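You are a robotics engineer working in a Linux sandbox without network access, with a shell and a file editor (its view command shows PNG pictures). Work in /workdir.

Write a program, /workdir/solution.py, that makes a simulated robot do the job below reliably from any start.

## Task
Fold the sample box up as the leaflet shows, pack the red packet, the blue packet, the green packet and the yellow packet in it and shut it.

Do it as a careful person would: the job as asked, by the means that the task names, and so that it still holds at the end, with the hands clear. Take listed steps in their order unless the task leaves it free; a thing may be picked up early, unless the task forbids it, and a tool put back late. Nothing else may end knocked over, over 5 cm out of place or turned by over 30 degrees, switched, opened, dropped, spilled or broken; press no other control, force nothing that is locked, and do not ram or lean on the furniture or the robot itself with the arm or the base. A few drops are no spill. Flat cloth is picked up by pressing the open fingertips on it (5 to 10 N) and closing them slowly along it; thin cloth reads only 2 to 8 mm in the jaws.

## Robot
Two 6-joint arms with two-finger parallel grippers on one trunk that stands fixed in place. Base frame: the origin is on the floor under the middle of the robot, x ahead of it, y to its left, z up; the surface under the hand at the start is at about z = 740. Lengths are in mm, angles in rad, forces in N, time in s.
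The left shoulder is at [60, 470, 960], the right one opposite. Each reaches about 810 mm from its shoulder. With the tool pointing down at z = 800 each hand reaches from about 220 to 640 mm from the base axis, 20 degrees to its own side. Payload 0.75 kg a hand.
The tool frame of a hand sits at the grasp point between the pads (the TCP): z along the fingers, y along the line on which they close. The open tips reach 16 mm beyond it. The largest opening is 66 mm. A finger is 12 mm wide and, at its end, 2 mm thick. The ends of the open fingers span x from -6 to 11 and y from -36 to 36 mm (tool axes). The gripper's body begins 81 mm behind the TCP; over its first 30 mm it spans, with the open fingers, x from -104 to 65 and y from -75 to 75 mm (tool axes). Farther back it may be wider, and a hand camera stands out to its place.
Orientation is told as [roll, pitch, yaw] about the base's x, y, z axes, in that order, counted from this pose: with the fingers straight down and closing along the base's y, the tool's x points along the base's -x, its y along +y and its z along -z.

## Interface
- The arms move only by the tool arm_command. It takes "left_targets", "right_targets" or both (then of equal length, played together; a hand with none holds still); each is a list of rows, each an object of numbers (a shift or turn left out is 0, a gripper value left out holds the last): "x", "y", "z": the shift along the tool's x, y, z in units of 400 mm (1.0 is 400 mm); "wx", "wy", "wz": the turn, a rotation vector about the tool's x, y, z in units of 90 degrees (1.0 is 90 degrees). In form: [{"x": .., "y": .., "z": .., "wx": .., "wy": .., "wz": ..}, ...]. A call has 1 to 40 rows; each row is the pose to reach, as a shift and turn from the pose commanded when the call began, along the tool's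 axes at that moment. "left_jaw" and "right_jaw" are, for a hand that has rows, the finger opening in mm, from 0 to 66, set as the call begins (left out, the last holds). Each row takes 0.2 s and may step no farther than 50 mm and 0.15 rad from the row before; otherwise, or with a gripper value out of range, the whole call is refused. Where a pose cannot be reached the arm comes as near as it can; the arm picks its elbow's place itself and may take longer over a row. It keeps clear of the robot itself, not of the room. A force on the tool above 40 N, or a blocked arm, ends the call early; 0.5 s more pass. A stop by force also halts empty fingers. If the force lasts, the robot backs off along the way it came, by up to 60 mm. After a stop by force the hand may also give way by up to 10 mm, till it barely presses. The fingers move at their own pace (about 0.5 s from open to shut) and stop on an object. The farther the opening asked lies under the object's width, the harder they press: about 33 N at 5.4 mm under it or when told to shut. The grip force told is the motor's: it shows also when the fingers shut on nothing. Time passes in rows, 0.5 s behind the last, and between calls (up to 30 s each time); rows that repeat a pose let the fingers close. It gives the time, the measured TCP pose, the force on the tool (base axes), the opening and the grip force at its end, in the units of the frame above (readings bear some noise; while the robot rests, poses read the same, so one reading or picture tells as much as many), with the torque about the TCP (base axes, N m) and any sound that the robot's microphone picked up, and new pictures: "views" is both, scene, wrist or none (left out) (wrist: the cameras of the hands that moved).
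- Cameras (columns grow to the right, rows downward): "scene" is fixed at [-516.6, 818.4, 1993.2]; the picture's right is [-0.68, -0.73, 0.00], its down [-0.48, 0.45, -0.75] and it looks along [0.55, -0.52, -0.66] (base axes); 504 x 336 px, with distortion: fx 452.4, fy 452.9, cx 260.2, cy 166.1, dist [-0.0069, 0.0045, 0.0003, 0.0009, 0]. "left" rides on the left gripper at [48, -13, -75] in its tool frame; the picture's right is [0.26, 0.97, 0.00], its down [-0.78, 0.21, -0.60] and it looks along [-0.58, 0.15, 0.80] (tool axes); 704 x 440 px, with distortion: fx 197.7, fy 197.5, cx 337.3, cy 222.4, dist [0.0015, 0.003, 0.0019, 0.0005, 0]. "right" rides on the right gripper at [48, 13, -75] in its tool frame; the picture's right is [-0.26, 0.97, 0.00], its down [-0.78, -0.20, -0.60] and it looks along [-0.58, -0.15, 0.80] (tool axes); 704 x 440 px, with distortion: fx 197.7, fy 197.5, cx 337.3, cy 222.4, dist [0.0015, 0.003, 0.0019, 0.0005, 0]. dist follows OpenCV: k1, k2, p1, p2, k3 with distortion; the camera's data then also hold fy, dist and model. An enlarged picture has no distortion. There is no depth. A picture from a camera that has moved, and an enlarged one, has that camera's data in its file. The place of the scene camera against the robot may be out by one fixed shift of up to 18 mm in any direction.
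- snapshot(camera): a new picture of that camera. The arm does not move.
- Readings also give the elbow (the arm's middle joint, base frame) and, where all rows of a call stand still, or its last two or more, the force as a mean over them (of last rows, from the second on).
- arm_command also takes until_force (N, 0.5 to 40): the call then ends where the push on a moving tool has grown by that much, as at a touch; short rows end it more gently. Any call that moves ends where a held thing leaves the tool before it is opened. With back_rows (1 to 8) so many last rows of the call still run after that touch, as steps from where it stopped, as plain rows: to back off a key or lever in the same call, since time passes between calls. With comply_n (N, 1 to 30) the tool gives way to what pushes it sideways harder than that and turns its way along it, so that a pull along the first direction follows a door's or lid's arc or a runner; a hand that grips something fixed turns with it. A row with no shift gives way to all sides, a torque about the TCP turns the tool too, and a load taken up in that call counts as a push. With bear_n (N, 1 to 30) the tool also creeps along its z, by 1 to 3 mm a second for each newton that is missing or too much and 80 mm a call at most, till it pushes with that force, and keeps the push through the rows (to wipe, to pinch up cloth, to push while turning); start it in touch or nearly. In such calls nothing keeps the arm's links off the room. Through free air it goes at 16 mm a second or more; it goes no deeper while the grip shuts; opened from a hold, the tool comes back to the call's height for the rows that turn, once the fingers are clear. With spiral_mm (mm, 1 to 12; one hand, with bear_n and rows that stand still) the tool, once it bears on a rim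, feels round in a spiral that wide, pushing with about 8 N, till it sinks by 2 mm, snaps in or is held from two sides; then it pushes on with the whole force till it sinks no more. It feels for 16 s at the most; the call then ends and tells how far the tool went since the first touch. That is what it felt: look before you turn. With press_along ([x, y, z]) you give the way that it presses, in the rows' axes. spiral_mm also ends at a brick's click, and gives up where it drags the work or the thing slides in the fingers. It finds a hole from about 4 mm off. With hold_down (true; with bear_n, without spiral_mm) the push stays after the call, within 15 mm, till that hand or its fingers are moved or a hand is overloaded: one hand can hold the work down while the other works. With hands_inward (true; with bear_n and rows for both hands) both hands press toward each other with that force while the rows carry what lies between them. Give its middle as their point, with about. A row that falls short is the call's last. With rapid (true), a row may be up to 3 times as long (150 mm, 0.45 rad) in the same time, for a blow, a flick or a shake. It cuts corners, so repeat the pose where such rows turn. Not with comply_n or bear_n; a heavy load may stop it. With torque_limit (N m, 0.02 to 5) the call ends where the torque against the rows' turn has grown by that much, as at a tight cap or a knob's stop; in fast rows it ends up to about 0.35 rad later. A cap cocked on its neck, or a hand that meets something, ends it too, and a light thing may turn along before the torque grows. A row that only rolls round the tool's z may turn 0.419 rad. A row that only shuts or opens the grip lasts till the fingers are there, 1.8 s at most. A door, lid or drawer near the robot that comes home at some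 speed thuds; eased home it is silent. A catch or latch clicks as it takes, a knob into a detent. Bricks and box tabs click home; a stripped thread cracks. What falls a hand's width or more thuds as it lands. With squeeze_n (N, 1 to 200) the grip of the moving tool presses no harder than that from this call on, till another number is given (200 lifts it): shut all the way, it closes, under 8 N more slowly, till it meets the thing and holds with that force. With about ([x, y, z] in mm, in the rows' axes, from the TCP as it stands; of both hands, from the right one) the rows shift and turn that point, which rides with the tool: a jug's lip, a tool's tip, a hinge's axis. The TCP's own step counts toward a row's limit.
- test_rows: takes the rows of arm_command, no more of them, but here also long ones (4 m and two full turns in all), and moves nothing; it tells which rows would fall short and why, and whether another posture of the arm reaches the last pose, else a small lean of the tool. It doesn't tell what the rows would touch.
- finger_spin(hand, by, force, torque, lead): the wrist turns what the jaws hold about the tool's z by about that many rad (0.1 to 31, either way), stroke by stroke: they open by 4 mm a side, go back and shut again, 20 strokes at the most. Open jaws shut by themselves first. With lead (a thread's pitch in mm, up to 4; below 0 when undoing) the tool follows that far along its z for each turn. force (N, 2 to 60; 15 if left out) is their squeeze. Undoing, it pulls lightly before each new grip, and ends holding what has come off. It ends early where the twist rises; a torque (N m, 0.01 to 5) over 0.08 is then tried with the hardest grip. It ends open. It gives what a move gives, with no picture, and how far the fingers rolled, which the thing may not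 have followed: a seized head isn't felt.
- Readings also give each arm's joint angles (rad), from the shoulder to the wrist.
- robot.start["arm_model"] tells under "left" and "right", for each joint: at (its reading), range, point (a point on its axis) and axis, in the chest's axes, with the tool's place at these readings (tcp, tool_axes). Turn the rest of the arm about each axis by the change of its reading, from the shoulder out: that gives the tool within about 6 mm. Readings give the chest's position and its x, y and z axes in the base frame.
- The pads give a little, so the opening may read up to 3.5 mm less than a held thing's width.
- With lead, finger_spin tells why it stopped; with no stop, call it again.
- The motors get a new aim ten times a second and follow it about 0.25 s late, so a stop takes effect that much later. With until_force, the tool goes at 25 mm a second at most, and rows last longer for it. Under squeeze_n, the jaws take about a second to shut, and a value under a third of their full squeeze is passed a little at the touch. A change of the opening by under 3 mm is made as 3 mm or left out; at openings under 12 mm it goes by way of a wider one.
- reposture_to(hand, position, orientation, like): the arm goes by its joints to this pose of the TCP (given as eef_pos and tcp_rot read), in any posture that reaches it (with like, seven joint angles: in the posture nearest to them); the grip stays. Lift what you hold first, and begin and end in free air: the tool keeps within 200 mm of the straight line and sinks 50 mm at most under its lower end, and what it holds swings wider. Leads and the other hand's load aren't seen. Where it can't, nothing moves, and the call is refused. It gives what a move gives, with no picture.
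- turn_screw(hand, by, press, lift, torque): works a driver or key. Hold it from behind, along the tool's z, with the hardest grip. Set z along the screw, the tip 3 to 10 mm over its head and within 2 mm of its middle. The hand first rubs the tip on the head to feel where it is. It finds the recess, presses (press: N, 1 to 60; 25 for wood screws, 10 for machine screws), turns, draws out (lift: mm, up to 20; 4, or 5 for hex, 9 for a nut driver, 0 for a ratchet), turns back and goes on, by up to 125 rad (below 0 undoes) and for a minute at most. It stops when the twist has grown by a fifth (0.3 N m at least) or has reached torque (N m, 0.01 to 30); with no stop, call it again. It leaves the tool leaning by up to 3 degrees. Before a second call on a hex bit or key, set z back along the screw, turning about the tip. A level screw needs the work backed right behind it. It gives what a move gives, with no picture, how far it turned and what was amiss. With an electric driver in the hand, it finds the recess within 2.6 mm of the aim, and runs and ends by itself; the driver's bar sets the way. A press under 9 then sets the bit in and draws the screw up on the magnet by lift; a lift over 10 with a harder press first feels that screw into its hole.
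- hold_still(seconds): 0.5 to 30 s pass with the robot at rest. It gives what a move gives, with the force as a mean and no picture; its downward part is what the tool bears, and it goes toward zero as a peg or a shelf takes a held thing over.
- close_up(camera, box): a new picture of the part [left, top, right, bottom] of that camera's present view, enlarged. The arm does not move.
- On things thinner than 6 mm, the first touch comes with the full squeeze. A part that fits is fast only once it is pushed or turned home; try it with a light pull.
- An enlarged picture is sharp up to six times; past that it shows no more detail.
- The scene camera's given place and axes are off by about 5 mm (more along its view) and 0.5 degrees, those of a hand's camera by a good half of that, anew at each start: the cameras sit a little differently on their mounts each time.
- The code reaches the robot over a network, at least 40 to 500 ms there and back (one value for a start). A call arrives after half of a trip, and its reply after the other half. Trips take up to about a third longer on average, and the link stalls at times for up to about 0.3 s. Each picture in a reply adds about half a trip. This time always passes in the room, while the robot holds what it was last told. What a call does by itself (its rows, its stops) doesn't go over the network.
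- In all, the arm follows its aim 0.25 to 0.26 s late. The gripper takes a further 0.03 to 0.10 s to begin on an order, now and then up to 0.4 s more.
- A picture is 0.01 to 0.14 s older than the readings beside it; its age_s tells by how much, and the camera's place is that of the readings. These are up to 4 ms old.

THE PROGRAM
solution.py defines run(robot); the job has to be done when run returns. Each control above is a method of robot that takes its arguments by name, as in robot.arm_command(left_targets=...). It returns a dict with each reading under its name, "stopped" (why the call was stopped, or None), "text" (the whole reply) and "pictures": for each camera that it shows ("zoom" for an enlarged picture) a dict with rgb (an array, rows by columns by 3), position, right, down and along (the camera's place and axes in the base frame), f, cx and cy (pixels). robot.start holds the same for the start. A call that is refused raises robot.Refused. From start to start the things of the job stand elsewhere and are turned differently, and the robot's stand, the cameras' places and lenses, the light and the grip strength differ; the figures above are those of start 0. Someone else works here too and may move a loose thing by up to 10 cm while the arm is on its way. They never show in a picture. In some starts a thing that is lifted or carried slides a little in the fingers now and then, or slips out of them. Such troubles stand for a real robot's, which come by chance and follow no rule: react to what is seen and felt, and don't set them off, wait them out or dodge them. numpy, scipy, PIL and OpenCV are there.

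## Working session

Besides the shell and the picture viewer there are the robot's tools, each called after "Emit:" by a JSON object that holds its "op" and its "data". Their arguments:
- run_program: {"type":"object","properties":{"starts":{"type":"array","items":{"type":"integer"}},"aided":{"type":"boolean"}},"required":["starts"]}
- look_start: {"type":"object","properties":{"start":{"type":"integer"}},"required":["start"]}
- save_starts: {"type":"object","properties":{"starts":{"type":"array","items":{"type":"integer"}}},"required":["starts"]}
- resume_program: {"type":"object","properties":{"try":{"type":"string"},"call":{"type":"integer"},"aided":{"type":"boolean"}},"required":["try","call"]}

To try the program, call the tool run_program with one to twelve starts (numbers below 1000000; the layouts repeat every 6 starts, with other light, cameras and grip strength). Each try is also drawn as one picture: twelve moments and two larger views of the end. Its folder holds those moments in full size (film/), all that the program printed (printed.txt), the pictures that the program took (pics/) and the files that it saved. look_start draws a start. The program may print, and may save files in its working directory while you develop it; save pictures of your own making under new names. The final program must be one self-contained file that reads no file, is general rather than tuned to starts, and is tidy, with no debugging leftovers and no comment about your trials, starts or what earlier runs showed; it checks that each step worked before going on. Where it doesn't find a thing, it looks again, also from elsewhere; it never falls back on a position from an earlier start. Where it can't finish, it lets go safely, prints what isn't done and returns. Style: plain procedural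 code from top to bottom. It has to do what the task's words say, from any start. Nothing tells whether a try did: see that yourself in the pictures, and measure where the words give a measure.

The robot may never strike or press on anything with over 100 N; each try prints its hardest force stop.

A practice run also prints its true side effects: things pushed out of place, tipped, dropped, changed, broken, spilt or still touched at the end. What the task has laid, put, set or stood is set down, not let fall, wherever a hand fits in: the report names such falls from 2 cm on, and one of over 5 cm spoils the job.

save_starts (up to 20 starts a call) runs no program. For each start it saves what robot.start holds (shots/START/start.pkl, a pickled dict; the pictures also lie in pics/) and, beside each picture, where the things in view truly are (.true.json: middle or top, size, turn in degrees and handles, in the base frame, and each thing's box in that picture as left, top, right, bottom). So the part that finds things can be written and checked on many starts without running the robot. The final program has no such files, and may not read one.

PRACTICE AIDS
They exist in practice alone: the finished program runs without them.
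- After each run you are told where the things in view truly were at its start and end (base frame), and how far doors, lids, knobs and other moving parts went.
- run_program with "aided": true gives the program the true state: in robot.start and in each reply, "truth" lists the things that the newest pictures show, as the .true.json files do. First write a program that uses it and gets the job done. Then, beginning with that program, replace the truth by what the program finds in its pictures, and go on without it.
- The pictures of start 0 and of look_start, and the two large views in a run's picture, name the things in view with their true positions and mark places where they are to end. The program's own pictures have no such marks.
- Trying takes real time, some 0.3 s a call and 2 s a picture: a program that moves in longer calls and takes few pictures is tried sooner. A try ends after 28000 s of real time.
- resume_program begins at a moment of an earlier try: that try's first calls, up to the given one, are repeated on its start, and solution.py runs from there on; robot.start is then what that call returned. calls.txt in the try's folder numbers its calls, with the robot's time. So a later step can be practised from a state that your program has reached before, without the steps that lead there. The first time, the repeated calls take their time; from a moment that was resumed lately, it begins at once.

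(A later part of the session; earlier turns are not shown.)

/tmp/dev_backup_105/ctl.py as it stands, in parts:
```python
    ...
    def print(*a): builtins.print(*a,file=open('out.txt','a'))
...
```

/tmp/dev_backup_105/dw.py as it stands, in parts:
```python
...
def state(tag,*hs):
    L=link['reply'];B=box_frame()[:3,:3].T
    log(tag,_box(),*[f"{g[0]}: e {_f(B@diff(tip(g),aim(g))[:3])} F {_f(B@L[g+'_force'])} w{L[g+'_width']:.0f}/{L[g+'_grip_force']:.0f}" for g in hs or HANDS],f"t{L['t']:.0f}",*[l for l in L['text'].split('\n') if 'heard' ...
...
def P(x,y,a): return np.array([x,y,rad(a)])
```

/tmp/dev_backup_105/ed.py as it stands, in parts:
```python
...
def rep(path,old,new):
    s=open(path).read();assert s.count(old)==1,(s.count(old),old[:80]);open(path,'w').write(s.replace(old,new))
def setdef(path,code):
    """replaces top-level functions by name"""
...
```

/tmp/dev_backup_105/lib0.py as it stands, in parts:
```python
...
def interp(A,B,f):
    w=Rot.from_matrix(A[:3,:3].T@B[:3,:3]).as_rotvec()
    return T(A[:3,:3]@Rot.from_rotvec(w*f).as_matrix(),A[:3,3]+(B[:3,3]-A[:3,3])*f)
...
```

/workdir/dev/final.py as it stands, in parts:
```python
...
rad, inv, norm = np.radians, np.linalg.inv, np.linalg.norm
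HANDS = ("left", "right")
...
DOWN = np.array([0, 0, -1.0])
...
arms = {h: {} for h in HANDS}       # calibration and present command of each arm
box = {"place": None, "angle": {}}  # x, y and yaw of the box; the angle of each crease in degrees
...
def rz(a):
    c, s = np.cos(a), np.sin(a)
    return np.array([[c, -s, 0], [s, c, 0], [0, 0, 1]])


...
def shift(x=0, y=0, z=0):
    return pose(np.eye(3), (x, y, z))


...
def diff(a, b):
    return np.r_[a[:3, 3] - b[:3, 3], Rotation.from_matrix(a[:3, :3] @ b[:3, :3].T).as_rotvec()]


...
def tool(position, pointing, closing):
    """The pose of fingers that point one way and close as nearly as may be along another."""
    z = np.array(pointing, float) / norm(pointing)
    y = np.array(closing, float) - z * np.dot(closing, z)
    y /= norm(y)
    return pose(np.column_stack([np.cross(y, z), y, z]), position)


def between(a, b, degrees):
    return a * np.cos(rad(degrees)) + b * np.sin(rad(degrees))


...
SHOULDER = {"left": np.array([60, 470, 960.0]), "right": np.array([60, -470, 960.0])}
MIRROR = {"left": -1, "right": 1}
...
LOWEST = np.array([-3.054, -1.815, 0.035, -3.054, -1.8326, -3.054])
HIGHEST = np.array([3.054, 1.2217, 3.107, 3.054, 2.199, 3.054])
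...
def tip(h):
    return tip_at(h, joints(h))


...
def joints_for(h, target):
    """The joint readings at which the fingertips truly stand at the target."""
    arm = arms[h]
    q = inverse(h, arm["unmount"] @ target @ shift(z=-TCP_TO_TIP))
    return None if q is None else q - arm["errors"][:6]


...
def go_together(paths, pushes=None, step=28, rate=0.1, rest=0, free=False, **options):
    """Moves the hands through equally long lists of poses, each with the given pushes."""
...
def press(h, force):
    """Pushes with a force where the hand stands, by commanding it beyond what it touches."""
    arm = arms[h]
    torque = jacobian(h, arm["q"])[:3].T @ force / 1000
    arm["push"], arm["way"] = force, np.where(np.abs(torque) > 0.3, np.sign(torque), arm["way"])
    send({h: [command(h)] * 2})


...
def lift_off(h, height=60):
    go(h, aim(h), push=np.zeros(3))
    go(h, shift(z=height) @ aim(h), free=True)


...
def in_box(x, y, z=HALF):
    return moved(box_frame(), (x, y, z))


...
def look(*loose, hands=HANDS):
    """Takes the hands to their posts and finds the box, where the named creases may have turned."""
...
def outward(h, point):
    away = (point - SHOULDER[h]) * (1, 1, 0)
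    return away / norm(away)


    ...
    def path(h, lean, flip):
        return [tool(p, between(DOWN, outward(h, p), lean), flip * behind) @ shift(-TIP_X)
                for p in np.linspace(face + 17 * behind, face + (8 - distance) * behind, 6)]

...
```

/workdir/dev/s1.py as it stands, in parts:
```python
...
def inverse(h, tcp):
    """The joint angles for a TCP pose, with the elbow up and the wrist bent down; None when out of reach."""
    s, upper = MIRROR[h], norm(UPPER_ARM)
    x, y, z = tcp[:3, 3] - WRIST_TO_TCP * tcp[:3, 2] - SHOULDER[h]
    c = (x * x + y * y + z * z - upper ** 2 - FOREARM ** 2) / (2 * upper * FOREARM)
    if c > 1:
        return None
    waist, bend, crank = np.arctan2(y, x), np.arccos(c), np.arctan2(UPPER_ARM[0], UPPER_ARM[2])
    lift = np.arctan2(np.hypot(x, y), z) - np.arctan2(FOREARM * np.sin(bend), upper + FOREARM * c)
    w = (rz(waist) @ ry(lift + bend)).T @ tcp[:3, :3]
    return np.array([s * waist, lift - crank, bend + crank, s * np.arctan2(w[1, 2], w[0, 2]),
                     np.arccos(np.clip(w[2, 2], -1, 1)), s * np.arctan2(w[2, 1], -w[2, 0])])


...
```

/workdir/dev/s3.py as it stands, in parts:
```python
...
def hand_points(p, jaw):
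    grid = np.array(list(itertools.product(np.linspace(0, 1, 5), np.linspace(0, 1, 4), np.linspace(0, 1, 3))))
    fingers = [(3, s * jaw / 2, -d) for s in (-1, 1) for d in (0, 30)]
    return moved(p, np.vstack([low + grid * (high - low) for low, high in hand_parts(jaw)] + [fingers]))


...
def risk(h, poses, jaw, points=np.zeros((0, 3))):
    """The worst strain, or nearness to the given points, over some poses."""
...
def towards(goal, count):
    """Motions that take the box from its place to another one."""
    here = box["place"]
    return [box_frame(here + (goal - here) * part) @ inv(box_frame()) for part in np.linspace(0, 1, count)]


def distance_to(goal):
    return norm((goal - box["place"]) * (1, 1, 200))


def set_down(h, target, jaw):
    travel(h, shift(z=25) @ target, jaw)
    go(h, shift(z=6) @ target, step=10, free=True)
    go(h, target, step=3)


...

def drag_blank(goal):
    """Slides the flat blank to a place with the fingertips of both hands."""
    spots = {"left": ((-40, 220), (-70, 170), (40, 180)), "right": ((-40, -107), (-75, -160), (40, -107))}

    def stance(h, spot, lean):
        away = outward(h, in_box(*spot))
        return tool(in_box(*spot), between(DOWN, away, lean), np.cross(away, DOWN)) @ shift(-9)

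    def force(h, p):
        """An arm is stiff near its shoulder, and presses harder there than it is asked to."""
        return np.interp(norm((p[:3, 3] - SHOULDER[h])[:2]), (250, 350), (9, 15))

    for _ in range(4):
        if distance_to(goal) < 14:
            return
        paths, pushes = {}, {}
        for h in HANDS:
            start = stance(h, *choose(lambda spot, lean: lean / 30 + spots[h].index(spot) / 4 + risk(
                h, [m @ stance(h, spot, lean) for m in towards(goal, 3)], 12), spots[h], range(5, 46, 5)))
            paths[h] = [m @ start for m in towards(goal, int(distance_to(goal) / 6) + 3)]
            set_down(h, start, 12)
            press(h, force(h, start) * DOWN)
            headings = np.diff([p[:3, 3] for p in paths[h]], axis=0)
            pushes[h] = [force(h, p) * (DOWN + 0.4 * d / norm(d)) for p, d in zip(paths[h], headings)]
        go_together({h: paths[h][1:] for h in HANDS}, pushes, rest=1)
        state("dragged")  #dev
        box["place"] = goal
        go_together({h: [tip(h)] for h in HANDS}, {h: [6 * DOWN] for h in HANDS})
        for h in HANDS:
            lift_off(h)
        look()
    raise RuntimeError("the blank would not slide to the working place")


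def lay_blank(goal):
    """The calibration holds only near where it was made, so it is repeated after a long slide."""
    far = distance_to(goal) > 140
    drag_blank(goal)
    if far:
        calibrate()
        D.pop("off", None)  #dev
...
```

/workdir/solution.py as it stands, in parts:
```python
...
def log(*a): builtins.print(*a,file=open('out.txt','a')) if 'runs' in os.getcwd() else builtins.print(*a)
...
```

```bash
cd /workdir && cat dev/s5.py
```

```text
# ---------------------------------------------------------------- the packets

# Views from above that cover the table between them, and the places for the packets in the box.
LOOKOUTS = (("right", 400, -280), ("right", 530, -280), ("right", 450, -50), ("left", 450, 100), ("right", 450, -450))
SLOTS = [(43, 33), (-43, 33), (43, -24), (-43, -24)]


def look_down(h, x, y):
    park(HANDS[h == "left"])
    travel(h, camera_at(h, np.array([x - 70, y, TABLE + 320]), np.array([x, y, TABLE])), jaw=6)
    return take_view(h)


def survey(colours):
    """Finds packets, looking from one place after another until each has been seen well."""
    seen = {colour: [] for colour in colours}
    for h, x, y in LOOKOUTS:
        view = look_down(h, x, y)
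        keep([view], ("packets",))  #dev
        for colour in colours:
            seen[colour] += filter(None, [find_packet(colour, view)])
        if all(any(p["match"] > 0.5 for p in found) for found in seen.values()):
            break
    for colour in colours:
        best = max(seen[colour], key=lambda p: p["match"], default=None) or find_packet(colour, take_view("scene"))
        if not best:
            packets.pop(colour, None)
            raise RuntimeError(f"the {colour} packet is nowhere to be seen")
        packets[colour] = best
        show_packet(colour, f"survey {h} {x} {y}")  #dev


def confirm(h, colour):
    """Looks down at a packet between the open fingers; tells whether it lies where it was thought to."""
    view, expected = take_view(h), packets[colour]["pose"]
    keep([view], ("packets",))  #dev
    seen = find_packet(colour, view)
    if not seen or seen["match"] < 0.2:
        survey([colour])
        return False
    seen["pose"] = min((seen["pose"] @ pose(rz(a)) for a in (0, np.pi)), key=lambda p: abs(diff(p, expected)[5]))
    packets[colour] = seen
    show_packet(colour, "confirm")  #dev
    return seen["match"] > 0.45 and norm(diff(seen["pose"], expected) * np.repeat([1, 50], 3)) < 12


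def clearance(colour, place):
    """The gap between a packet, were it at a place, and the nearest other packet."""
    def gap(a, b):
        local = moved(inv(a) @ b, PACKET_CORNERS)[:, :2]
        return (np.maximum(local.min(0), -local.max(0)) - PACKET[:2] / 2).max()

    others = [p["pose"] for c, p in packets.items() if c != colour]
    return min([max(gap(place, other), gap(other, place)) for other in others], default=99)


def is_packed(colour, margin=0):
    corners = moved(inv(box_frame()) @ packets[colour]["pose"], PACKET_CORNERS)
    return (np.abs(corners[:, :2] - (0, 4)) - margin < (94, 72)).all()


def draw_nearer(colour, distance):
    """Pushes a packet towards the right arm with shut fingers."""
    at = packets[colour]["pose"]
    along = at[:3, :2].T @ outward("right", at[:3, 3])
    axis = np.abs(along).argmax()
    behind = at[:3, axis] * np.sign(along[axis])
    face = at[:3, 3] + behind * PACKET[axis] / 2 - 9 * DOWN

    def path(h, lean, flip):
        return [tool(p, between(DOWN, outward(h, p), lean), flip * behind) @ shift(-TIP_X)
                for p in np.linspace(face + 17 * behind, face + (8 - distance) * behind, 6)]

    around = obstacles()
    h, *style = choose(lambda h, lean, flip: lean / 30 + risk(h, path(h, lean, flip), 0, around),
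                       HANDS, range(0, 50, 7), (1, -1))
    park(HANDS[h == "left"])
    travel(h, shift(z=40) @ path(h, *style)[0], jaw=0)
    go(h, path(h, *style)[0], step=10, free=True)
    go(h, path(h, *style)[1:], step=12)
    state("  raked", h)  #dev
    lift_off(h)
    survey([colour])


def move_packet(colour, goal):
    """Picks a packet up across its width, sets it down at the goal and looks where it has got to."""
    def grip(lean, flip):
        pointing = between(DOWN, np.array([1, 0, 0]), lean)
        return tool((8 * np.sin(rad(lean)), 0, 11), pointing, (0, flip, 0)) @ shift(-TIP_X)

    def cost(h, lean, flip, half_turn):
        ends = packets[colour]["pose"], goal @ pose(rz(half_turn))
        take, leave = (end @ grip(lean, flip) for end in ends)
        poses = [take, leave] + [shift(z=72) @ blend(take, leave, part) for part in np.linspace(0, 1, 7)]
        return risk(h, poses, 60, around) + abs(lean) / 20 + diff(*ends)[5] ** 2 / 4 + (h == "left")

    around, options = obstacles(), (HANDS, (0, -10, 10, -20, 20, -28, 28), (1, -1), (0, np.pi))
    beyond = norm((packets[colour]["pose"][:3, 3] - SHOULDER["right"])[:2]) - 570
    if beyond > 20 and not is_packed(colour, 30) and min(itertools.starmap(cost, itertools.product(*options))) > 6:
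        return draw_nearer(colour, min(beyond + 20, 130))
    h, *style, half_turn = choose(cost, *options)
    park(HANDS[h == "left"])
    travel(h, shift(z=55) @ packets[colour]["pose"] @ grip(*style), jaw=66)
    if not confirm(h, colour):
        return
    take, leave = packets[colour]["pose"] @ grip(*style), goal @ pose(rz(half_turn)) @ grip(*style)
    go(h, [shift(z=40) @ take, take], step=12, rest=1, free=True)
    set_jaw(h, 30, squeeze_n=7)
    state("  grip", h)  #dev
    leave = shift(z=tip(h)[2, 3] - take[2, 3]) @ leave
    for target in (shift(z=72) @ take, shift(z=72) @ leave, shift(z=10) @ leave, shift(z=-1) @ leave):
        arms[h]["laden"] = 41 < width(h) < 53
        if not arms[h]["laden"]:
            set_jaw(h, 60)
            lift_off(h)
            return survey([colour])
        go(h, target, step=np.clip(norm(diff(target, aim(h))[:3]) / 3, 4, 20), rest=1)
        state("  carry", h)  #dev
    arms[h]["laden"] = False
    set_jaw(h, width(h) + 7)
    lift_off(h, 62)
    set_jaw(h, 66)
    packets[colour]["pose"] = goal
    confirm(h, colour)


def in_the_way(place):
    """Whether a packet at a place would lie where the box is folded."""
    x, y, _ = moved(place, PACKET_CORNERS).T
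    return (y > np.select([x < 415, x < 535], [-195, -160], -88)).any()


def free_place(colour, view):
    """The nearest place on the cloth that has room for a packet, or None."""
    ground = np.array(list(itertools.product(np.linspace(-33, 33, 7), np.linspace(-20, 20, 5), [0])))
    for x, y in itertools.product(range(400, 641, 5), range(-115, -420, -5)):
        place = shift(x, y, TABLE + 1)
        if in_the_way(shift(-6, 6) @ place) or clearance(colour, place) < 16:
            continue
        if (sample(view["tone"], project(view, moved(place, ground))[0]) < 0).mean() > 0.95:
            return place
    return None


def clear_table():
    """Moves packets that lie where the box will be folded to free places at the right, as far as there is room."""
    survey(COLOURS)
    for _ in range(16):
        colour = next((c for c in COLOURS if in_the_way(packets[c]["pose"])), None)
        place = free_place(colour, look_down("right", 540, -220)) if colour else None
        if place is None:
            return
        move_packet(colour, place)


def pack():
    """Lays the packets in the box, and looks whether they are all there."""
    places = SLOTS + list(itertools.product((50, -50, 0), range(48, -41, -4)))
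    survey(COLOURS)
    for _ in range(24):
        colour = next(itertools.filterfalse(is_packed, COLOURS), None)
        if colour:
            goals = [box_frame() @ shift(x, y, HALF) for x, y in places]
            move_packet(colour, max(goals, key=lambda g: min(clearance(colour, g), 5)))
            continue
        view = look("back", "lid")[-1]
        seen = {c: find_packet(c, view) for c in COLOURS}
        astray = [c for c, p in seen.items() if not p or norm(diff(p["pose"], packets[c]["pose"])[:2]) > 40]
        if astray:
            survey(astray)
        if all(map(is_packed, COLOURS)):
            return
    raise RuntimeError("the packets would not all go into the box")


# ---------------------------------------------------------------- shutting the box

SHUT_X = -10  # where across the box the fingers work


def lid_angle():
    """How far the lid has come over: 0 when it lies flat, 180 when it is shut."""
    return box["angle"]["back"] + box["angle"]["lid"]


def brace_front():
    """Sets the right fingers astride the front wall: they hold the box, and the upper one is a ramp for the tuck."""
    def stance(over, flip, jaw=14, height=39):
        return pose(slant(33, over, flip), in_box(SHUT_X, -83.5, height)) @ shift(-TIP_X, flip * jaw / 2, -1)

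    style = choose(lambda over, flip: over / 10 + risk("right", [stance(over, flip, 24)], 24), (0, 5, 10), (1, -1))
    backwards = box_frame()[:3, 1]
    travel("right", shift(*backwards * -25) @ stance(*style, 24, 46), jaw=24)
    # The lower finger nudges the box, so that the upper one comes down inside the wall.
    box["place"] = box["place"] + 4 * backwards
    go("right", stance(*style, 24, 46), step=6, rest=1, free=True, squeeze_n=200)
    state(" nudged", "right")  #dev
    go("right", stance(*style, 24), step=3, rest=1)
    state(" lowered", "right")  #dev
    go("right", stance(*style), jaw=12, rest=2)
    state(" astride", "right")  #dev
    press("right", 14 * DOWN + 3 * backwards)
    state(" horn", "right")  #dev
    slip = diff(tip("right"), stance(*style))[:3]
    if norm(slip) > 18:
        raise RuntimeError("the fingers missed the front wall")
    box["place"] = box["place"] + slip * (0.7, 0.7, 0)


def pusher(angle, style):
    """The pose of the left hand that has the lid at an angle, and the way that it pushes."""
    lid = box["angle"]["lid"]
    share, spot = 0.15 if lid < 8 else 0.35, np.interp(angle, (60, 125), (270, 245))
    if lid > 45:  # a lid that is already bent far is pushed at its crease, so that the back wall rises first
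        share, spot = 0.15, np.interp(angle, (148, 154), (150, 245))
    bent = max(angle - 90, lid + (angle - lid_angle()) * share)
    return touch("lid", {"back": angle - bent, "lid": bent}, slant(*style), (SHUT_X, spot))


def push_lid(angles, style):
    """Returns the angle that the lid has come to."""
    path, inward = zip(*[pusher(a, style) for a in angles])
    pushes = np.interp(angles, (90, 100, 155, 165), (1.8, 3, 3, 6))[:, None] * inward
    go("left", list(path), push=pushes, step=14, rest=1)
    state(f" {angles[-1]:.0f}")  #dev
    return angles[-1] - diff(aim("left"), tip("left"))[:3] @ inward[-1] / 2


def tuck_in(style):
    """Eases the tuck down the ramp of the right finger, backing off a little where it sticks."""
    for patience in (6, 9):
        for end in (149, 155, 160, *range(164, 181, 2)):
            reached = push_lid([end - 2, end], style)
            if reached > 169:
                return
            if reached < end - patience:
                break
        push_lid(np.linspace(end, min(reached, 154) - 6, 4), style)
    raise RuntimeError("the lid met an obstacle")


def press_home(style):
    """Presses the lid down until its flaps stand on the floor, and lets go."""
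    home = pusher(180, style)[0]
    for force in (4, 8, 11, 14, 17):
        go("left", home, push=force * DOWN, step=6, rest=2)
        state(f" home {force}", "left")  #dev
        if tip("left")[2, 3] < home[2, 3] - 6:
            break
    wait(12)
    # Only friction holds the lid, so the finger eases off towards the front and keeps the tuck against the wall.
    forwards = -box_frame()[:3, 1]
    for ahead, up, part in ((6, 0, 0.6), (10, 0, 0.3), (14, 0, 0), (22, 12, 0)):
        go("left", shift(*ahead * forwards - up * DOWN) @ home, push=part * force * DOWN, step=1.5)
        state(f" ease {ahead}", "left")  #dev
    lift_off("left", 70)


def shut():
    """Pushes the lid over with a finger of the left hand, so that the wings and the tuck slide into the box."""
    tucked, around = lid_angle() > 164, obstacles(with_children("back"))
    if not tucked:
        brace_front()
        if lid_angle() > 110:
            look("back", "lid", hands=["left"])
    start = lid_angle() - 8

    def cost(along, over, flip):
        poses = [pusher(a, (along, over, flip))[0] for a in np.linspace(start, 180, 6)]
        return (abs(along + 45) + over) / 20 + risk("left", poses, 0, around)

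    style = choose(cost, (-35, -45, -52), (0, 10, 20), (1, -1))
    first = pusher(start, style)[0]
    travel("left", shift(*box_frame()[:3, 1] * 30) @ first, jaw=0)
    go("left", first, free=True)
    if not tucked:
        push_lid(np.linspace(start, max(start, 143), 16), style)
        tuck_in(style)
        go("right", aim("right"), push=np.zeros(3))
        go("right", aim("right") @ shift(z=-40), jaw=width("right") + 5, step=10, free=True)
        state(" horn out")  #dev
    press_home(style)
    box["angle"].update(back=89, lid=92)
    look("back", "lid")
    if lid_angle() > 160:  # a small gap shows only from low down
        travel("left", camera_at("left", in_box(0, 250, 180), in_box(0, -20, 50)))
        view = take_view("left")
        keep([view], ("back", "lid"))  #dev
        box["angle"].update(max(({"back": 88, "lid": a} for a in range(92, 64, -1)),
                                key=lambda angles: view["tone"][render(view, panel_frames(angles)) > 0].sum()))
        compare("low", mismatch([view]))  #dev
        park("left")
    if lid_angle() < 178:
        raise RuntimeError("the lid did not stay shut")


# ---------------------------------------------------------------- the job

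def let_go():
    """Sets down a packet that is in the fingers, opens them and draws both hands back."""
    for h in HANDS[::-1]:
        arms[h]["q"] = joints(h)
        if arms[h].pop("laden", False):
            send({h: [shift(z=TABLE + 12 - tip(h)[2, 3]) @ command(h)]}, until_force=8)
        if tip(h)[2, 3] < TABLE + 230:
            go(h, tip(h), push=np.zeros(3), jaw=width(h) + 20, rest=2)
            ways = [shift(z=up) @ aim(h) @ shift(z=-back) for up, back in ((15, 45), (0, 45), (40, 0))]
            go(h, min(ways, key=lambda p: strain(h, p, 30) == np.inf), step=12)
    park_all()


def attempt(name, step, place, loose, *arguments):
    """Does a step with the box at a place. After a mishap it lets go, looks at the box and begins the step anew."""
    for retry in range(4):
        try:
            if retry:
                let_go()
                if arms["right"]["sightings"]:
                    look(*loose)
            if place is not None:
                carry(place)
            step(*arguments)
            return True
        except (RuntimeError, link["robot"].Refused) as mishap:
            print(f"Could not {name} at this attempt: {mishap}")
            log("MISHAP", step.__name__, mishap, f"c{D['calls']}")  #dev
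            state("  mishap")  #dev
    return False


def run(robot):
    link.update(robot=robot, reply=robot.start)
    start_arms()
    # Where the box has to lie for the arms to reach it from the sides that each step needs.
    for_sides, for_front, for_wings, for_lid, for_packing = (np.array([x, y, rad(yaw)]) for x, y, yaw in (
        (415, 120, 22), (418, 45, 0), (472, 0, 15), (420, 20, 0), (410, -25, 15)))
    # What is done, by which function, where the box lies for it, the creases that it turns, and its arguments.
    steps = [
        ("find the blank", find_blank, None, []),
        ("clear a place for it", clear_table, None, []),
        ("lay it within reach", lay_blank, None, [], for_sides),
        ("fold up the far side", stand_up, for_sides, ["far side"], "far side", 139, for_sides),
        ("fold up the near side", stand_up, for_sides, ["near side"], "near side", 139, for_sides),
        ("fold in the front ears", fold_ears, for_front, ["near front ear", "far front ear"], "right", "front"),
        ("fold in the back ears", fold_ears, for_front, ["near back ear", "far back ear"], "left", "back"),
        ("roll the front wall", lock_front, for_front, ["front"]),
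        ("crease the far wing", stand_up, for_wings, ["far wing"], "far wing", 147, for_wings),
        ("crease the near wing", stand_up, for_wings, ["near wing"], "near wing", 147, for_wings),
        ("crease the tuck", stand_up, for_wings, ["tuck"], "tuck", 143, for_wings),
        ("raise the lid", raise_lid, for_lid, ["back", "lid"]),
        ("pack the packets", pack, for_packing, ["back", "lid"]),
        ("shut the box", shut, for_packing, ["back", "lid"]),
    ]
    for i, step in enumerate(steps):
        if i < D.get("step", 0): continue  #dev
        D["step"] = i; log("=== STEP", i, steps[i][0]); checkpoint(f"{i:02d}")  #dev
        if not attempt(*step):
            print("Not done:", "; ".join(s[0] for s in steps[i:]))
            log("NOT DONE", steps[i][0])  #dev
            attempt("let go", let_go, None, [])
            return
    print("The box is folded, packed and shut.")
    log("DONE")  #dev
```

```bash
cd /workdir; ls; ls shots | head -30; cat dev/dw.py
```

```text
dev
pics
runs
shots
solution.py
start0
0
1
10
11
2
3
4
5
6
7
8
9
"""development wrapper: the final-style code plus logging against the truth"""
import glob,os,pickle,builtins,time,traceback
import numpy as np
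np.set_printoptions(precision=1,suppress=True,linewidth=220)
for _f in sorted(glob.glob('/workdir/dev/s[0-9].py')):
    exec(compile(open(_f).read(),_f,'exec'),globals())
D={'truth':{},'calls':0,'shown':{},'n':0,'t0':time.time()}
TN={'near side':'left side','far side':'right side','near front ear':'left front ear','far front ear':'right front ear','near back ear':'left back ear','far back ear':'right back ear','front':'front wall','top':'wall top','inner':'inner wall','back':'back wall','lid':'lid','tuck':'lid flap','near wing':'left lid wing','far wing':'right lid wing'}
SN={n:(''.join(w[0] for w in n.split()) if ' ' in n else n) for n in TN}
def log(*a): builtins.print(*a,file=open('out.txt','a')) if 'runs' in os.getcwd() else builtins.print(*a)
def note(r):
    for t in r.get('truth',[]) or []: D['truth'][t['name']]=dict(t,call=D['calls'])
    return r
class Count:
    def __init__(s,r): s.r=r;s.start=note(r.start);s.Refused=r.Refused
    def __getattr__(s,k):
        def f(**kw):
            D['calls']+=1;return note(getattr(s.r,k)(**kw))
        return f
def tang(): return {k:D['truth']['sample box '+v]['now'] for k,v in TN.items() if 'sample box '+v in D['truth']}
def tplace():
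    b=D['truth']['sample box'];return np.array([*b['centre'][:2],rad(b['yaw'])])
def see(): box['place']=tplace()+D.get('off',0);box['angle'].update(tang())
def _f(v,n=0): return ','.join(f'{x:.{n}f}' for x in v)
def _box():
    if 'sample box' not in D['truth']: return ''
    b=D['truth']['sample box'];now=tang();ch={k:v for k,v in now.items() if abs(v-D['shown'].get(k,0))>0.7};D['shown'].update(ch)
    return ' '.join(f'{SN[k]}={v:.0f}' for k,v in ch.items())+' box '+_f([*b['centre'][:2],b['yaw']])+(f" z{b['centre'][2]:.0f} tilt{b['tilt']}" if b['tilt'] or b['centre'][2]>742 else '')
def state(tag,*hs):
    L=link['reply'];B=box_frame()[:3,:3].T
    log(tag,_box(),*[f"{g[0]}: e {_f(B@diff(tip(g),aim(g))[:3])} F {_f(B@L[g+'_force'])} w{L[g+'_width']:.0f}/{L[g+'_grip_force']:.0f}" for g in hs or HANDS],f"t{L['t']:.0f}",*[l for l in L['text'].split('\n') if 'heard' in l])
def compare(tag,*more):
    if 'off' in D and 'sample box' in D['truth']: return compare2(tag,*more)
    if 'sample box' in D['truth'] and tag=='look': D['off']=box['place']-tplace();log('offset',D['off']*[1,1,57.3])
    compare2(tag,*more)
def compare2(tag,*more):
    if 'sample box' not in D['truth']: return log(tag,_f(box['place']*[1,1,57.3]),*[np.round(m,2) for m in more],' '.join(f'{SN[k]}={v:.0f}' for k,v in box['angle'].items() if abs(v)>2),f"c{D['calls']}")
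    e={k:box['angle'].get(k,0)-v for k,v in tang().items()}
    log(tag,'err',_f((box['place']-tplace()-D.get('off',0))*[1,1,57.3],1),' '.join(f'{SN[k]}{v:+.0f}' for k,v in e.items() if abs(v)>1.5),'|',*[np.round(m,2) for m in more],'|',_box(),f"c{D['calls']} t{link['reply']['t']:.0f} r{time.time()-D['t0']:.0f} cpu{time.process_time():.0f}")
def keep(views,tag):
    pickle.dump(dict(views=[(v['picture'],v['camera']) for v in views],tag=tag,box={'place':box['place'].copy(),'angle':dict(box['angle'])},truth=D['truth'],packets=packets,hands={h:(tip(h),width(h)) for h in HANDS}),open(f"k{D['calls']:04d}.pkl",'wb'))
def checkpoint(name):
    pickle.dump((arms,box,packets,{k:v for k,v in D.items() if k!='t0'},link['reply']),open(f'ck_{name}.pkl','wb'));log('checkpoint',name,'call',D['calls'],f"t{link['reply']['t']:.0f}")
def begin(robot):
    link['robot']=Count(robot);link['reply']=robot.start;start_arms()
def restore(robot,path):
    a,b,p,d,r=pickle.load(open(path,'rb'));arms.update(a);box.update(b);packets.update(p);D.update(d);D['n']=0
    link['robot']=Count(robot);link['reply']=robot.start if 'left_eef_pos' in robot.start else r
def shot(name,at=(0,0,20),half=170,cam='scene'):
    from PIL import Image
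    v=D.get('scene') if cam=='scene' else None
    if v is None:
        v=take_view(cam);v={'picture':{k:x for k,x in v['picture'].items() if k!='rgb'},'camera':v['camera'],'shape':v['tone'].shape}
        if cam=='scene': D['scene']=v
    (u,w),Y=project(v,in_box(*at));s=half*v['picture']['f']/Y[2];H,W=v['shape']
    z=call('close_up',camera=cam,box=[int(b) for b in(max(0,u-1.5*s),max(0,w-s),min(W,u+1.5*s),min(H,w+s))])['pictures']['zoom']
    D['n']+=1;im=z['rgb'].astype(float);im=np.clip(im*110/np.median(im),0,255).astype(np.uint8)
    cv2.putText(im,str(name),(5,20),0,0.6,(255,255,0),2);Image.fromarray(im).save(f"v{D['n']:03d}.png")
def guarded(f):
    def run(robot):
        try: f(robot)
        except Exception: log(traceback.format_exc()[-900:])
    return run
def show_packet(c,tag):
    p=packets[c];t=D['truth'].get(c+' packet');yaw=np.degrees(np.arctan2(p['pose'][1,0],p['pose'][0,0]))
    s=f"  {tag} {c} at {_f([*p['pose'][:2,3],yaw])} match {p['match']:.2f}"
    if t: s+=f" err {_f([*(p['pose'][:2,3]-t['centre'][:2]-np.array(D.get('off',np.zeros(3)))[:2]),(yaw-t['yaw']+90)%180-90],1)} z{t['centre'][2]:.0f} age{D['calls']-t['call']}"
    log(s,f"c{D['calls']}")
def resume(robot,*paths):
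    ts={p:pickle.load(open(p,'rb'))[4]['t'] for p in [f for q in paths for f in glob.glob('/workdir/runs/'+q+'.pkl')]}
    p=min(ts,key=lambda p:abs(ts[p]-robot.start['t']));log('resume',p,round(ts[p]-robot.start['t'],1));restore(robot,p)
def P(x,y,a): return np.array([x,y,rad(a)])
```

```bash
cd /workdir && cp -r dev /tmp/dev_backup_105b 2>/dev/null; cat dev/ed.py; cat > /tmp/edit1.py <<'EOF'
import sys
sys.path.insert(0,'/workdir/dev')
from ed import *
setdef('/workdir/dev/s3.py','drag_blank','''def drag_blank(goal):
    """Slides the flat blank to a place with the fingertips, in stages where they cannot reach all the way."""
    spots = {"left": [(-40, 220), (-70, 170), (40, 180), (70, 107), (-70, 260), (-70, 107), (70, 50)],
             "right": [(-40, -107), (-75, -160), (40, -107), (-82, -172), (75, -160), (-70, -50)]}

    def stance(h, spot, lean):
        away = outward(h, in_box(*spot))
        return tool(in_box(*spot), between(DOWN, away, lean), np.cross(away, DOWN)) @ shift(-9)

    def force(h, p):
        """An arm is stiff near its shoulder, and presses harder there than it is asked to."""
        return np.interp(norm((p[:3, 3] - SHOULDER[h])[:2]), (250, 350), (9, 15))

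    def plan(hands, part):
        """The cost of going part of the way, where that ends, and where each hand presses."""
        stage, total, stances = box["place"] + (goal - box["place"]) * part, 0, {}
        for h in hands:
            around = np.vstack([np.zeros((0, 3))] + [hand_points(p, 12) for p in stances.values()])
            cost, *style = min((abs(lean - 5) / 30 + spots[h].index(spot) / 4 + max(
                risk(h, [m @ stance(h, spot, lean) for m in towards(stage, 3)], 12),
                risk(h, [stance(h, spot, lean)], 12, around)), spot, lean)
                for spot, lean in itertools.product(spots[h], range(-15, 46, 5)))
            total, stances[h] = max(total, cost), stance(h, *style)
            log("  drag plan", h, part, style, round(cost, 1))  #dev
        return total, stage, stances

    for _ in range(7):
        if distance_to(goal) < 14:
            return
        plans = itertools.starmap(plan, itertools.product((HANDS, HANDS[:1], HANDS[1:]), (1, 0.6, 0.3)))
        _, stage, stances = next((p for p in plans if p[0] < 12), (None, None, {}))
        if not stances:
            raise RuntimeError("the blank is out of reach")
        paths, pushes = {}, {}
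        for h, start in stances.items():
            paths[h] = [m @ start for m in towards(stage, int(distance_to(stage) / 6) + 3)]
            set_down(h, start, 12)
            press(h, force(h, start) * DOWN)
            headings = np.diff([p[:3, 3] for p in paths[h]], axis=0)
            pushes[h] = [force(h, p) * (DOWN + 0.4 * d / norm(d)) for p, d in zip(paths[h], headings)]
        go_together({h: path[1:] for h, path in paths.items()}, pushes, rest=1)
        state("dragged")  #dev
        box["place"] = stage
        go_together({h: [tip(h)] for h in paths}, {h: [6 * DOWN] for h in paths})
        for h in paths:
            lift_off(h)
        look()
    raise RuntimeError("the blank would not slide to the working place")
''')
EOF
python3 /tmp/edit1.py && sed -n '/^def drag_blank/,/^def lay_blank/p' dev/s3.py | head -5
```

```text
"""python3 dev/ed.py file  < 'old\n=====\nnew' blocks separated by a line '#####'"""
import sys,re
def rep(path,old,new):
    s=open(path).read();assert s.count(old)==1,(s.count(old),old[:80]);open(path,'w').write(s.replace(old,new))
def setdef(path,code):
    """replaces top-level functions by name"""
    s=open(path).read()
    for block in re.split(r'\n\n\n(?=def )',code.strip('\n')):
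        name=re.match(r'def (\w+)',block).group(1)
        m=re.search(rf'^def {name}\(.*?(?=^\S|\Z)',s,re.S|re.M)
        m=re.search(rf'^def {name}\(.*?\n(?=\n\n\S|\n# ---|\Z)',s,re.S|re.M)
        assert m,name
        s=s[:m.start()]+block+'\n'+s[m.end():]
    open(path,'w').write(s)Traceback (most recent call last):
  File "/tmp/edit1.py", line 4, in <module>
    setdef('/workdir/dev/s3.py','drag_blank','''def drag_blank(goal):
    ~~~~~~^^^^^^^^^^^^^^^^^^^^^^^^^^^^^^^^^^^^^^^^^^^^^^^^^^^^^^^^^^^
        """Slides the flat blank to a place with the fingertips, in stages where they cannot reach all the way."""
        ^^^^^^^^^^^^^^^^^^^^^^^^^^^^^^^^^^^^^^^^^^^^^^^^^^^^^^^^^^^^^^^^^^^^^^^^^^^^^^^^^^^^^^^^^^^^^^^^^^^^^^^^^^
    ...<45 lines>...
        raise RuntimeError("the blank would not slide to the working place")
        ^^^^^^^^^^^^^^^^^^^^^^^^^^^^^^^^^^^^^^^^^^^^^^^^^^^^^^^^^^^^^^^^^^^^
    ''')
    ^^^^
TypeError: setdef() takes 2 positional arguments but 3 were given
```

```bash
cd /workdir && sed -i "s#setdef('/workdir/dev/s3.py','drag_blank',#setdef('/workdir/dev/s3.py',#" /tmp/edit1.py && python3 /tmp/edit1.py && cat > /tmp/feas.py <<'EOF'
exec(open('/workdir/dev/dw.py').read())
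import types
log=lambda *a:None
for h in HANDS: arms[h].update(errors=np.zeros(18),unmount=np.eye(4),push=np.zeros(3))
moves=[]
def set_down(h,s,j): moves.append((h,))
def press(*a): pass
def go_together(paths,*a,**k):
    for h in paths:
        for p in paths[h]:
            q=joints_for(h,p)
            if q is None or (q<LOWEST).any() or (q>HIGHEST).any(): raise RuntimeError('reach')
def tip(h): return tool((400,-MIRROR[h]*200,900),DOWN,(0,1,0))
def lift_off(h): pass
def look(): moves.append('|')
def state(*a): pass
goal=P(415,120,22)
def test(x,y,a):
    box['place']=P(x,y,a);moves.clear()
    try: drag_blank(goal);return ''.join(m[0][0] for m in moves)
    except RuntimeError as e: return ''.join(m[0][0] for m in moves)+'X'
for p in [(478,32,-2),(414,0,2),(459,32,0),(424,-20,-6),(369,242,43),(434,31,5),(346,233,45),(403,290,45)]: print(p,test(*p))
for turn_ in (-45,-30,-15,0,15,30,45):
    row_=[]
    for d in (400,440,490):
        for lat in (-80,0,60):
            x,y,_=rz(rad(turn_))@(d,lat,0)
            row_.append(test(x,y,turn_))
    print(turn_,' '.join(f'{r:10s}' for r in row_))
EOF
time python3 /tmp/feas.py
```

```text
(478, 32, -2) lr|
(414, 0, 2) lr|
(459, 32, 0) lr|
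(424, -20, -6) lr|
(369, 242, 43) lr|
(434, 31, 5) lr|
(346, 233, 45) lr|
(403, 290, 45) lr|lr|
-45 l|lr|      lr|lr|     lr|lr|     X          lr|lr|     lr|lr|     r|lr|      r|lr|      lr|lr|    
-30 lr|lr|     lr|lr|     lr|        lr|lr|     lr|        lr|        lr|lr|     lr|        lr|       
-15 lr|        lr|        lr|        lr|        lr|        lr|        lr|        lr|        lr|       
0 lr|        lr|        lr|        lr|        lr|        lr|        lr|        lr|        lr|       
15 lr|        lr|        lr|        lr|        lr|        lr|        lr|        lr|        lr|       
30 lr|        lr|        lr|        lr|        lr|        lr|        lr|        lr|        lr|lr|    
45 lr|        lr|        lr|        lr|        lr|        l|         lr|lr|     l|         l|        /workdir/dev/s1.py:132: RuntimeWarning: invalid value encountered in arccos
  waist, bend, crank = np.arctan2(y, x), np.arccos(c), np.arctan2(UPPER_ARM[0], UPPER_ARM[2])

real	0m13.483s
user	0m13.040s
sys	0m0.066s
```

```bash
cd /workdir && python3 - <<'EOF'
import sys
sys.path.insert(0,'/workdir/dev')
from ed import *
rep('/workdir/dev/s1.py',"    if c > 1:\n        return None","    if abs(c) > 1:\n        return None")
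EOF
cat > /tmp/feas2.py <<'EOF'
src=open('/tmp/feas.py').read()
exec(src[:src.index('for p in [(478')])
import re
log=lambda *a:print('   ',*a)
L=[(478,32,-2),(414,0,2),(459,32,0),(424,-20,-6),(369,242,43),(434,31,5)]
for p in L: print(p);test(*p)
old=open('/tmp/dev_backup_105b/s3.py').read()
exec(old[old.index('def drag_blank'):old.index('def lay_blank')])
print('OLD')
for p in L: print(p);test(*p)
EOF
python3 /tmp/feas2.py
```

```text
(478, 32, -2)
      drag plan left 1 [(-40, 220), 0] 0.3
      drag plan right 1 [(-75, -160), 5] 0.2
(414, 0, 2)
      drag plan left 1 [(-40, 220), 0] 0.2
      drag plan right 1 [(-75, -160), 5] 0.2
(459, 32, 0)
      drag plan left 1 [(-40, 220), 0] 0.2
      drag plan right 1 [(-75, -160), 5] 0.2
(424, -20, -6)
      drag plan left 1 [(-40, 220), 0] 0.2
      drag plan right 1 [(-75, -160), 5] 0.2
(369, 242, 43)
      drag plan left 1 [(40, 180), -5] 0.9
      drag plan right 1 [(-75, -160), 25] 1.5
(434, 31, 5)
      drag plan left 1 [(-40, 220), 0] 0.2
      drag plan right 1 [(-75, -160), 5] 0.2
OLD
(478, 32, -2)
      choose drag_blank ((40, 180), 5) 0.7
      choose drag_blank ((-75, -160), 5) 0.4
(414, 0, 2)
      choose drag_blank ((40, 180), 5) 0.7
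      choose drag_blank ((-75, -160), 5) 0.4
(459, 32, 0)
      choose drag_blank ((40, 180), 5) 0.7
      choose drag_blank ((-75, -160), 5) 0.4
(424, -20, -6)
      choose drag_blank ((40, 180), 5) 0.7
      choose drag_blank ((-75, -160), 5) 0.4
(369, 242, 43)
      choose drag_blank ((40, 180), 5) 2.0
      choose drag_blank ((-75, -160), 25) 1.7
(434, 31, 5)
      choose drag_blank ((40, 180), 5) 0.7
      choose drag_blank ((-75, -160), 5) 0.4
```

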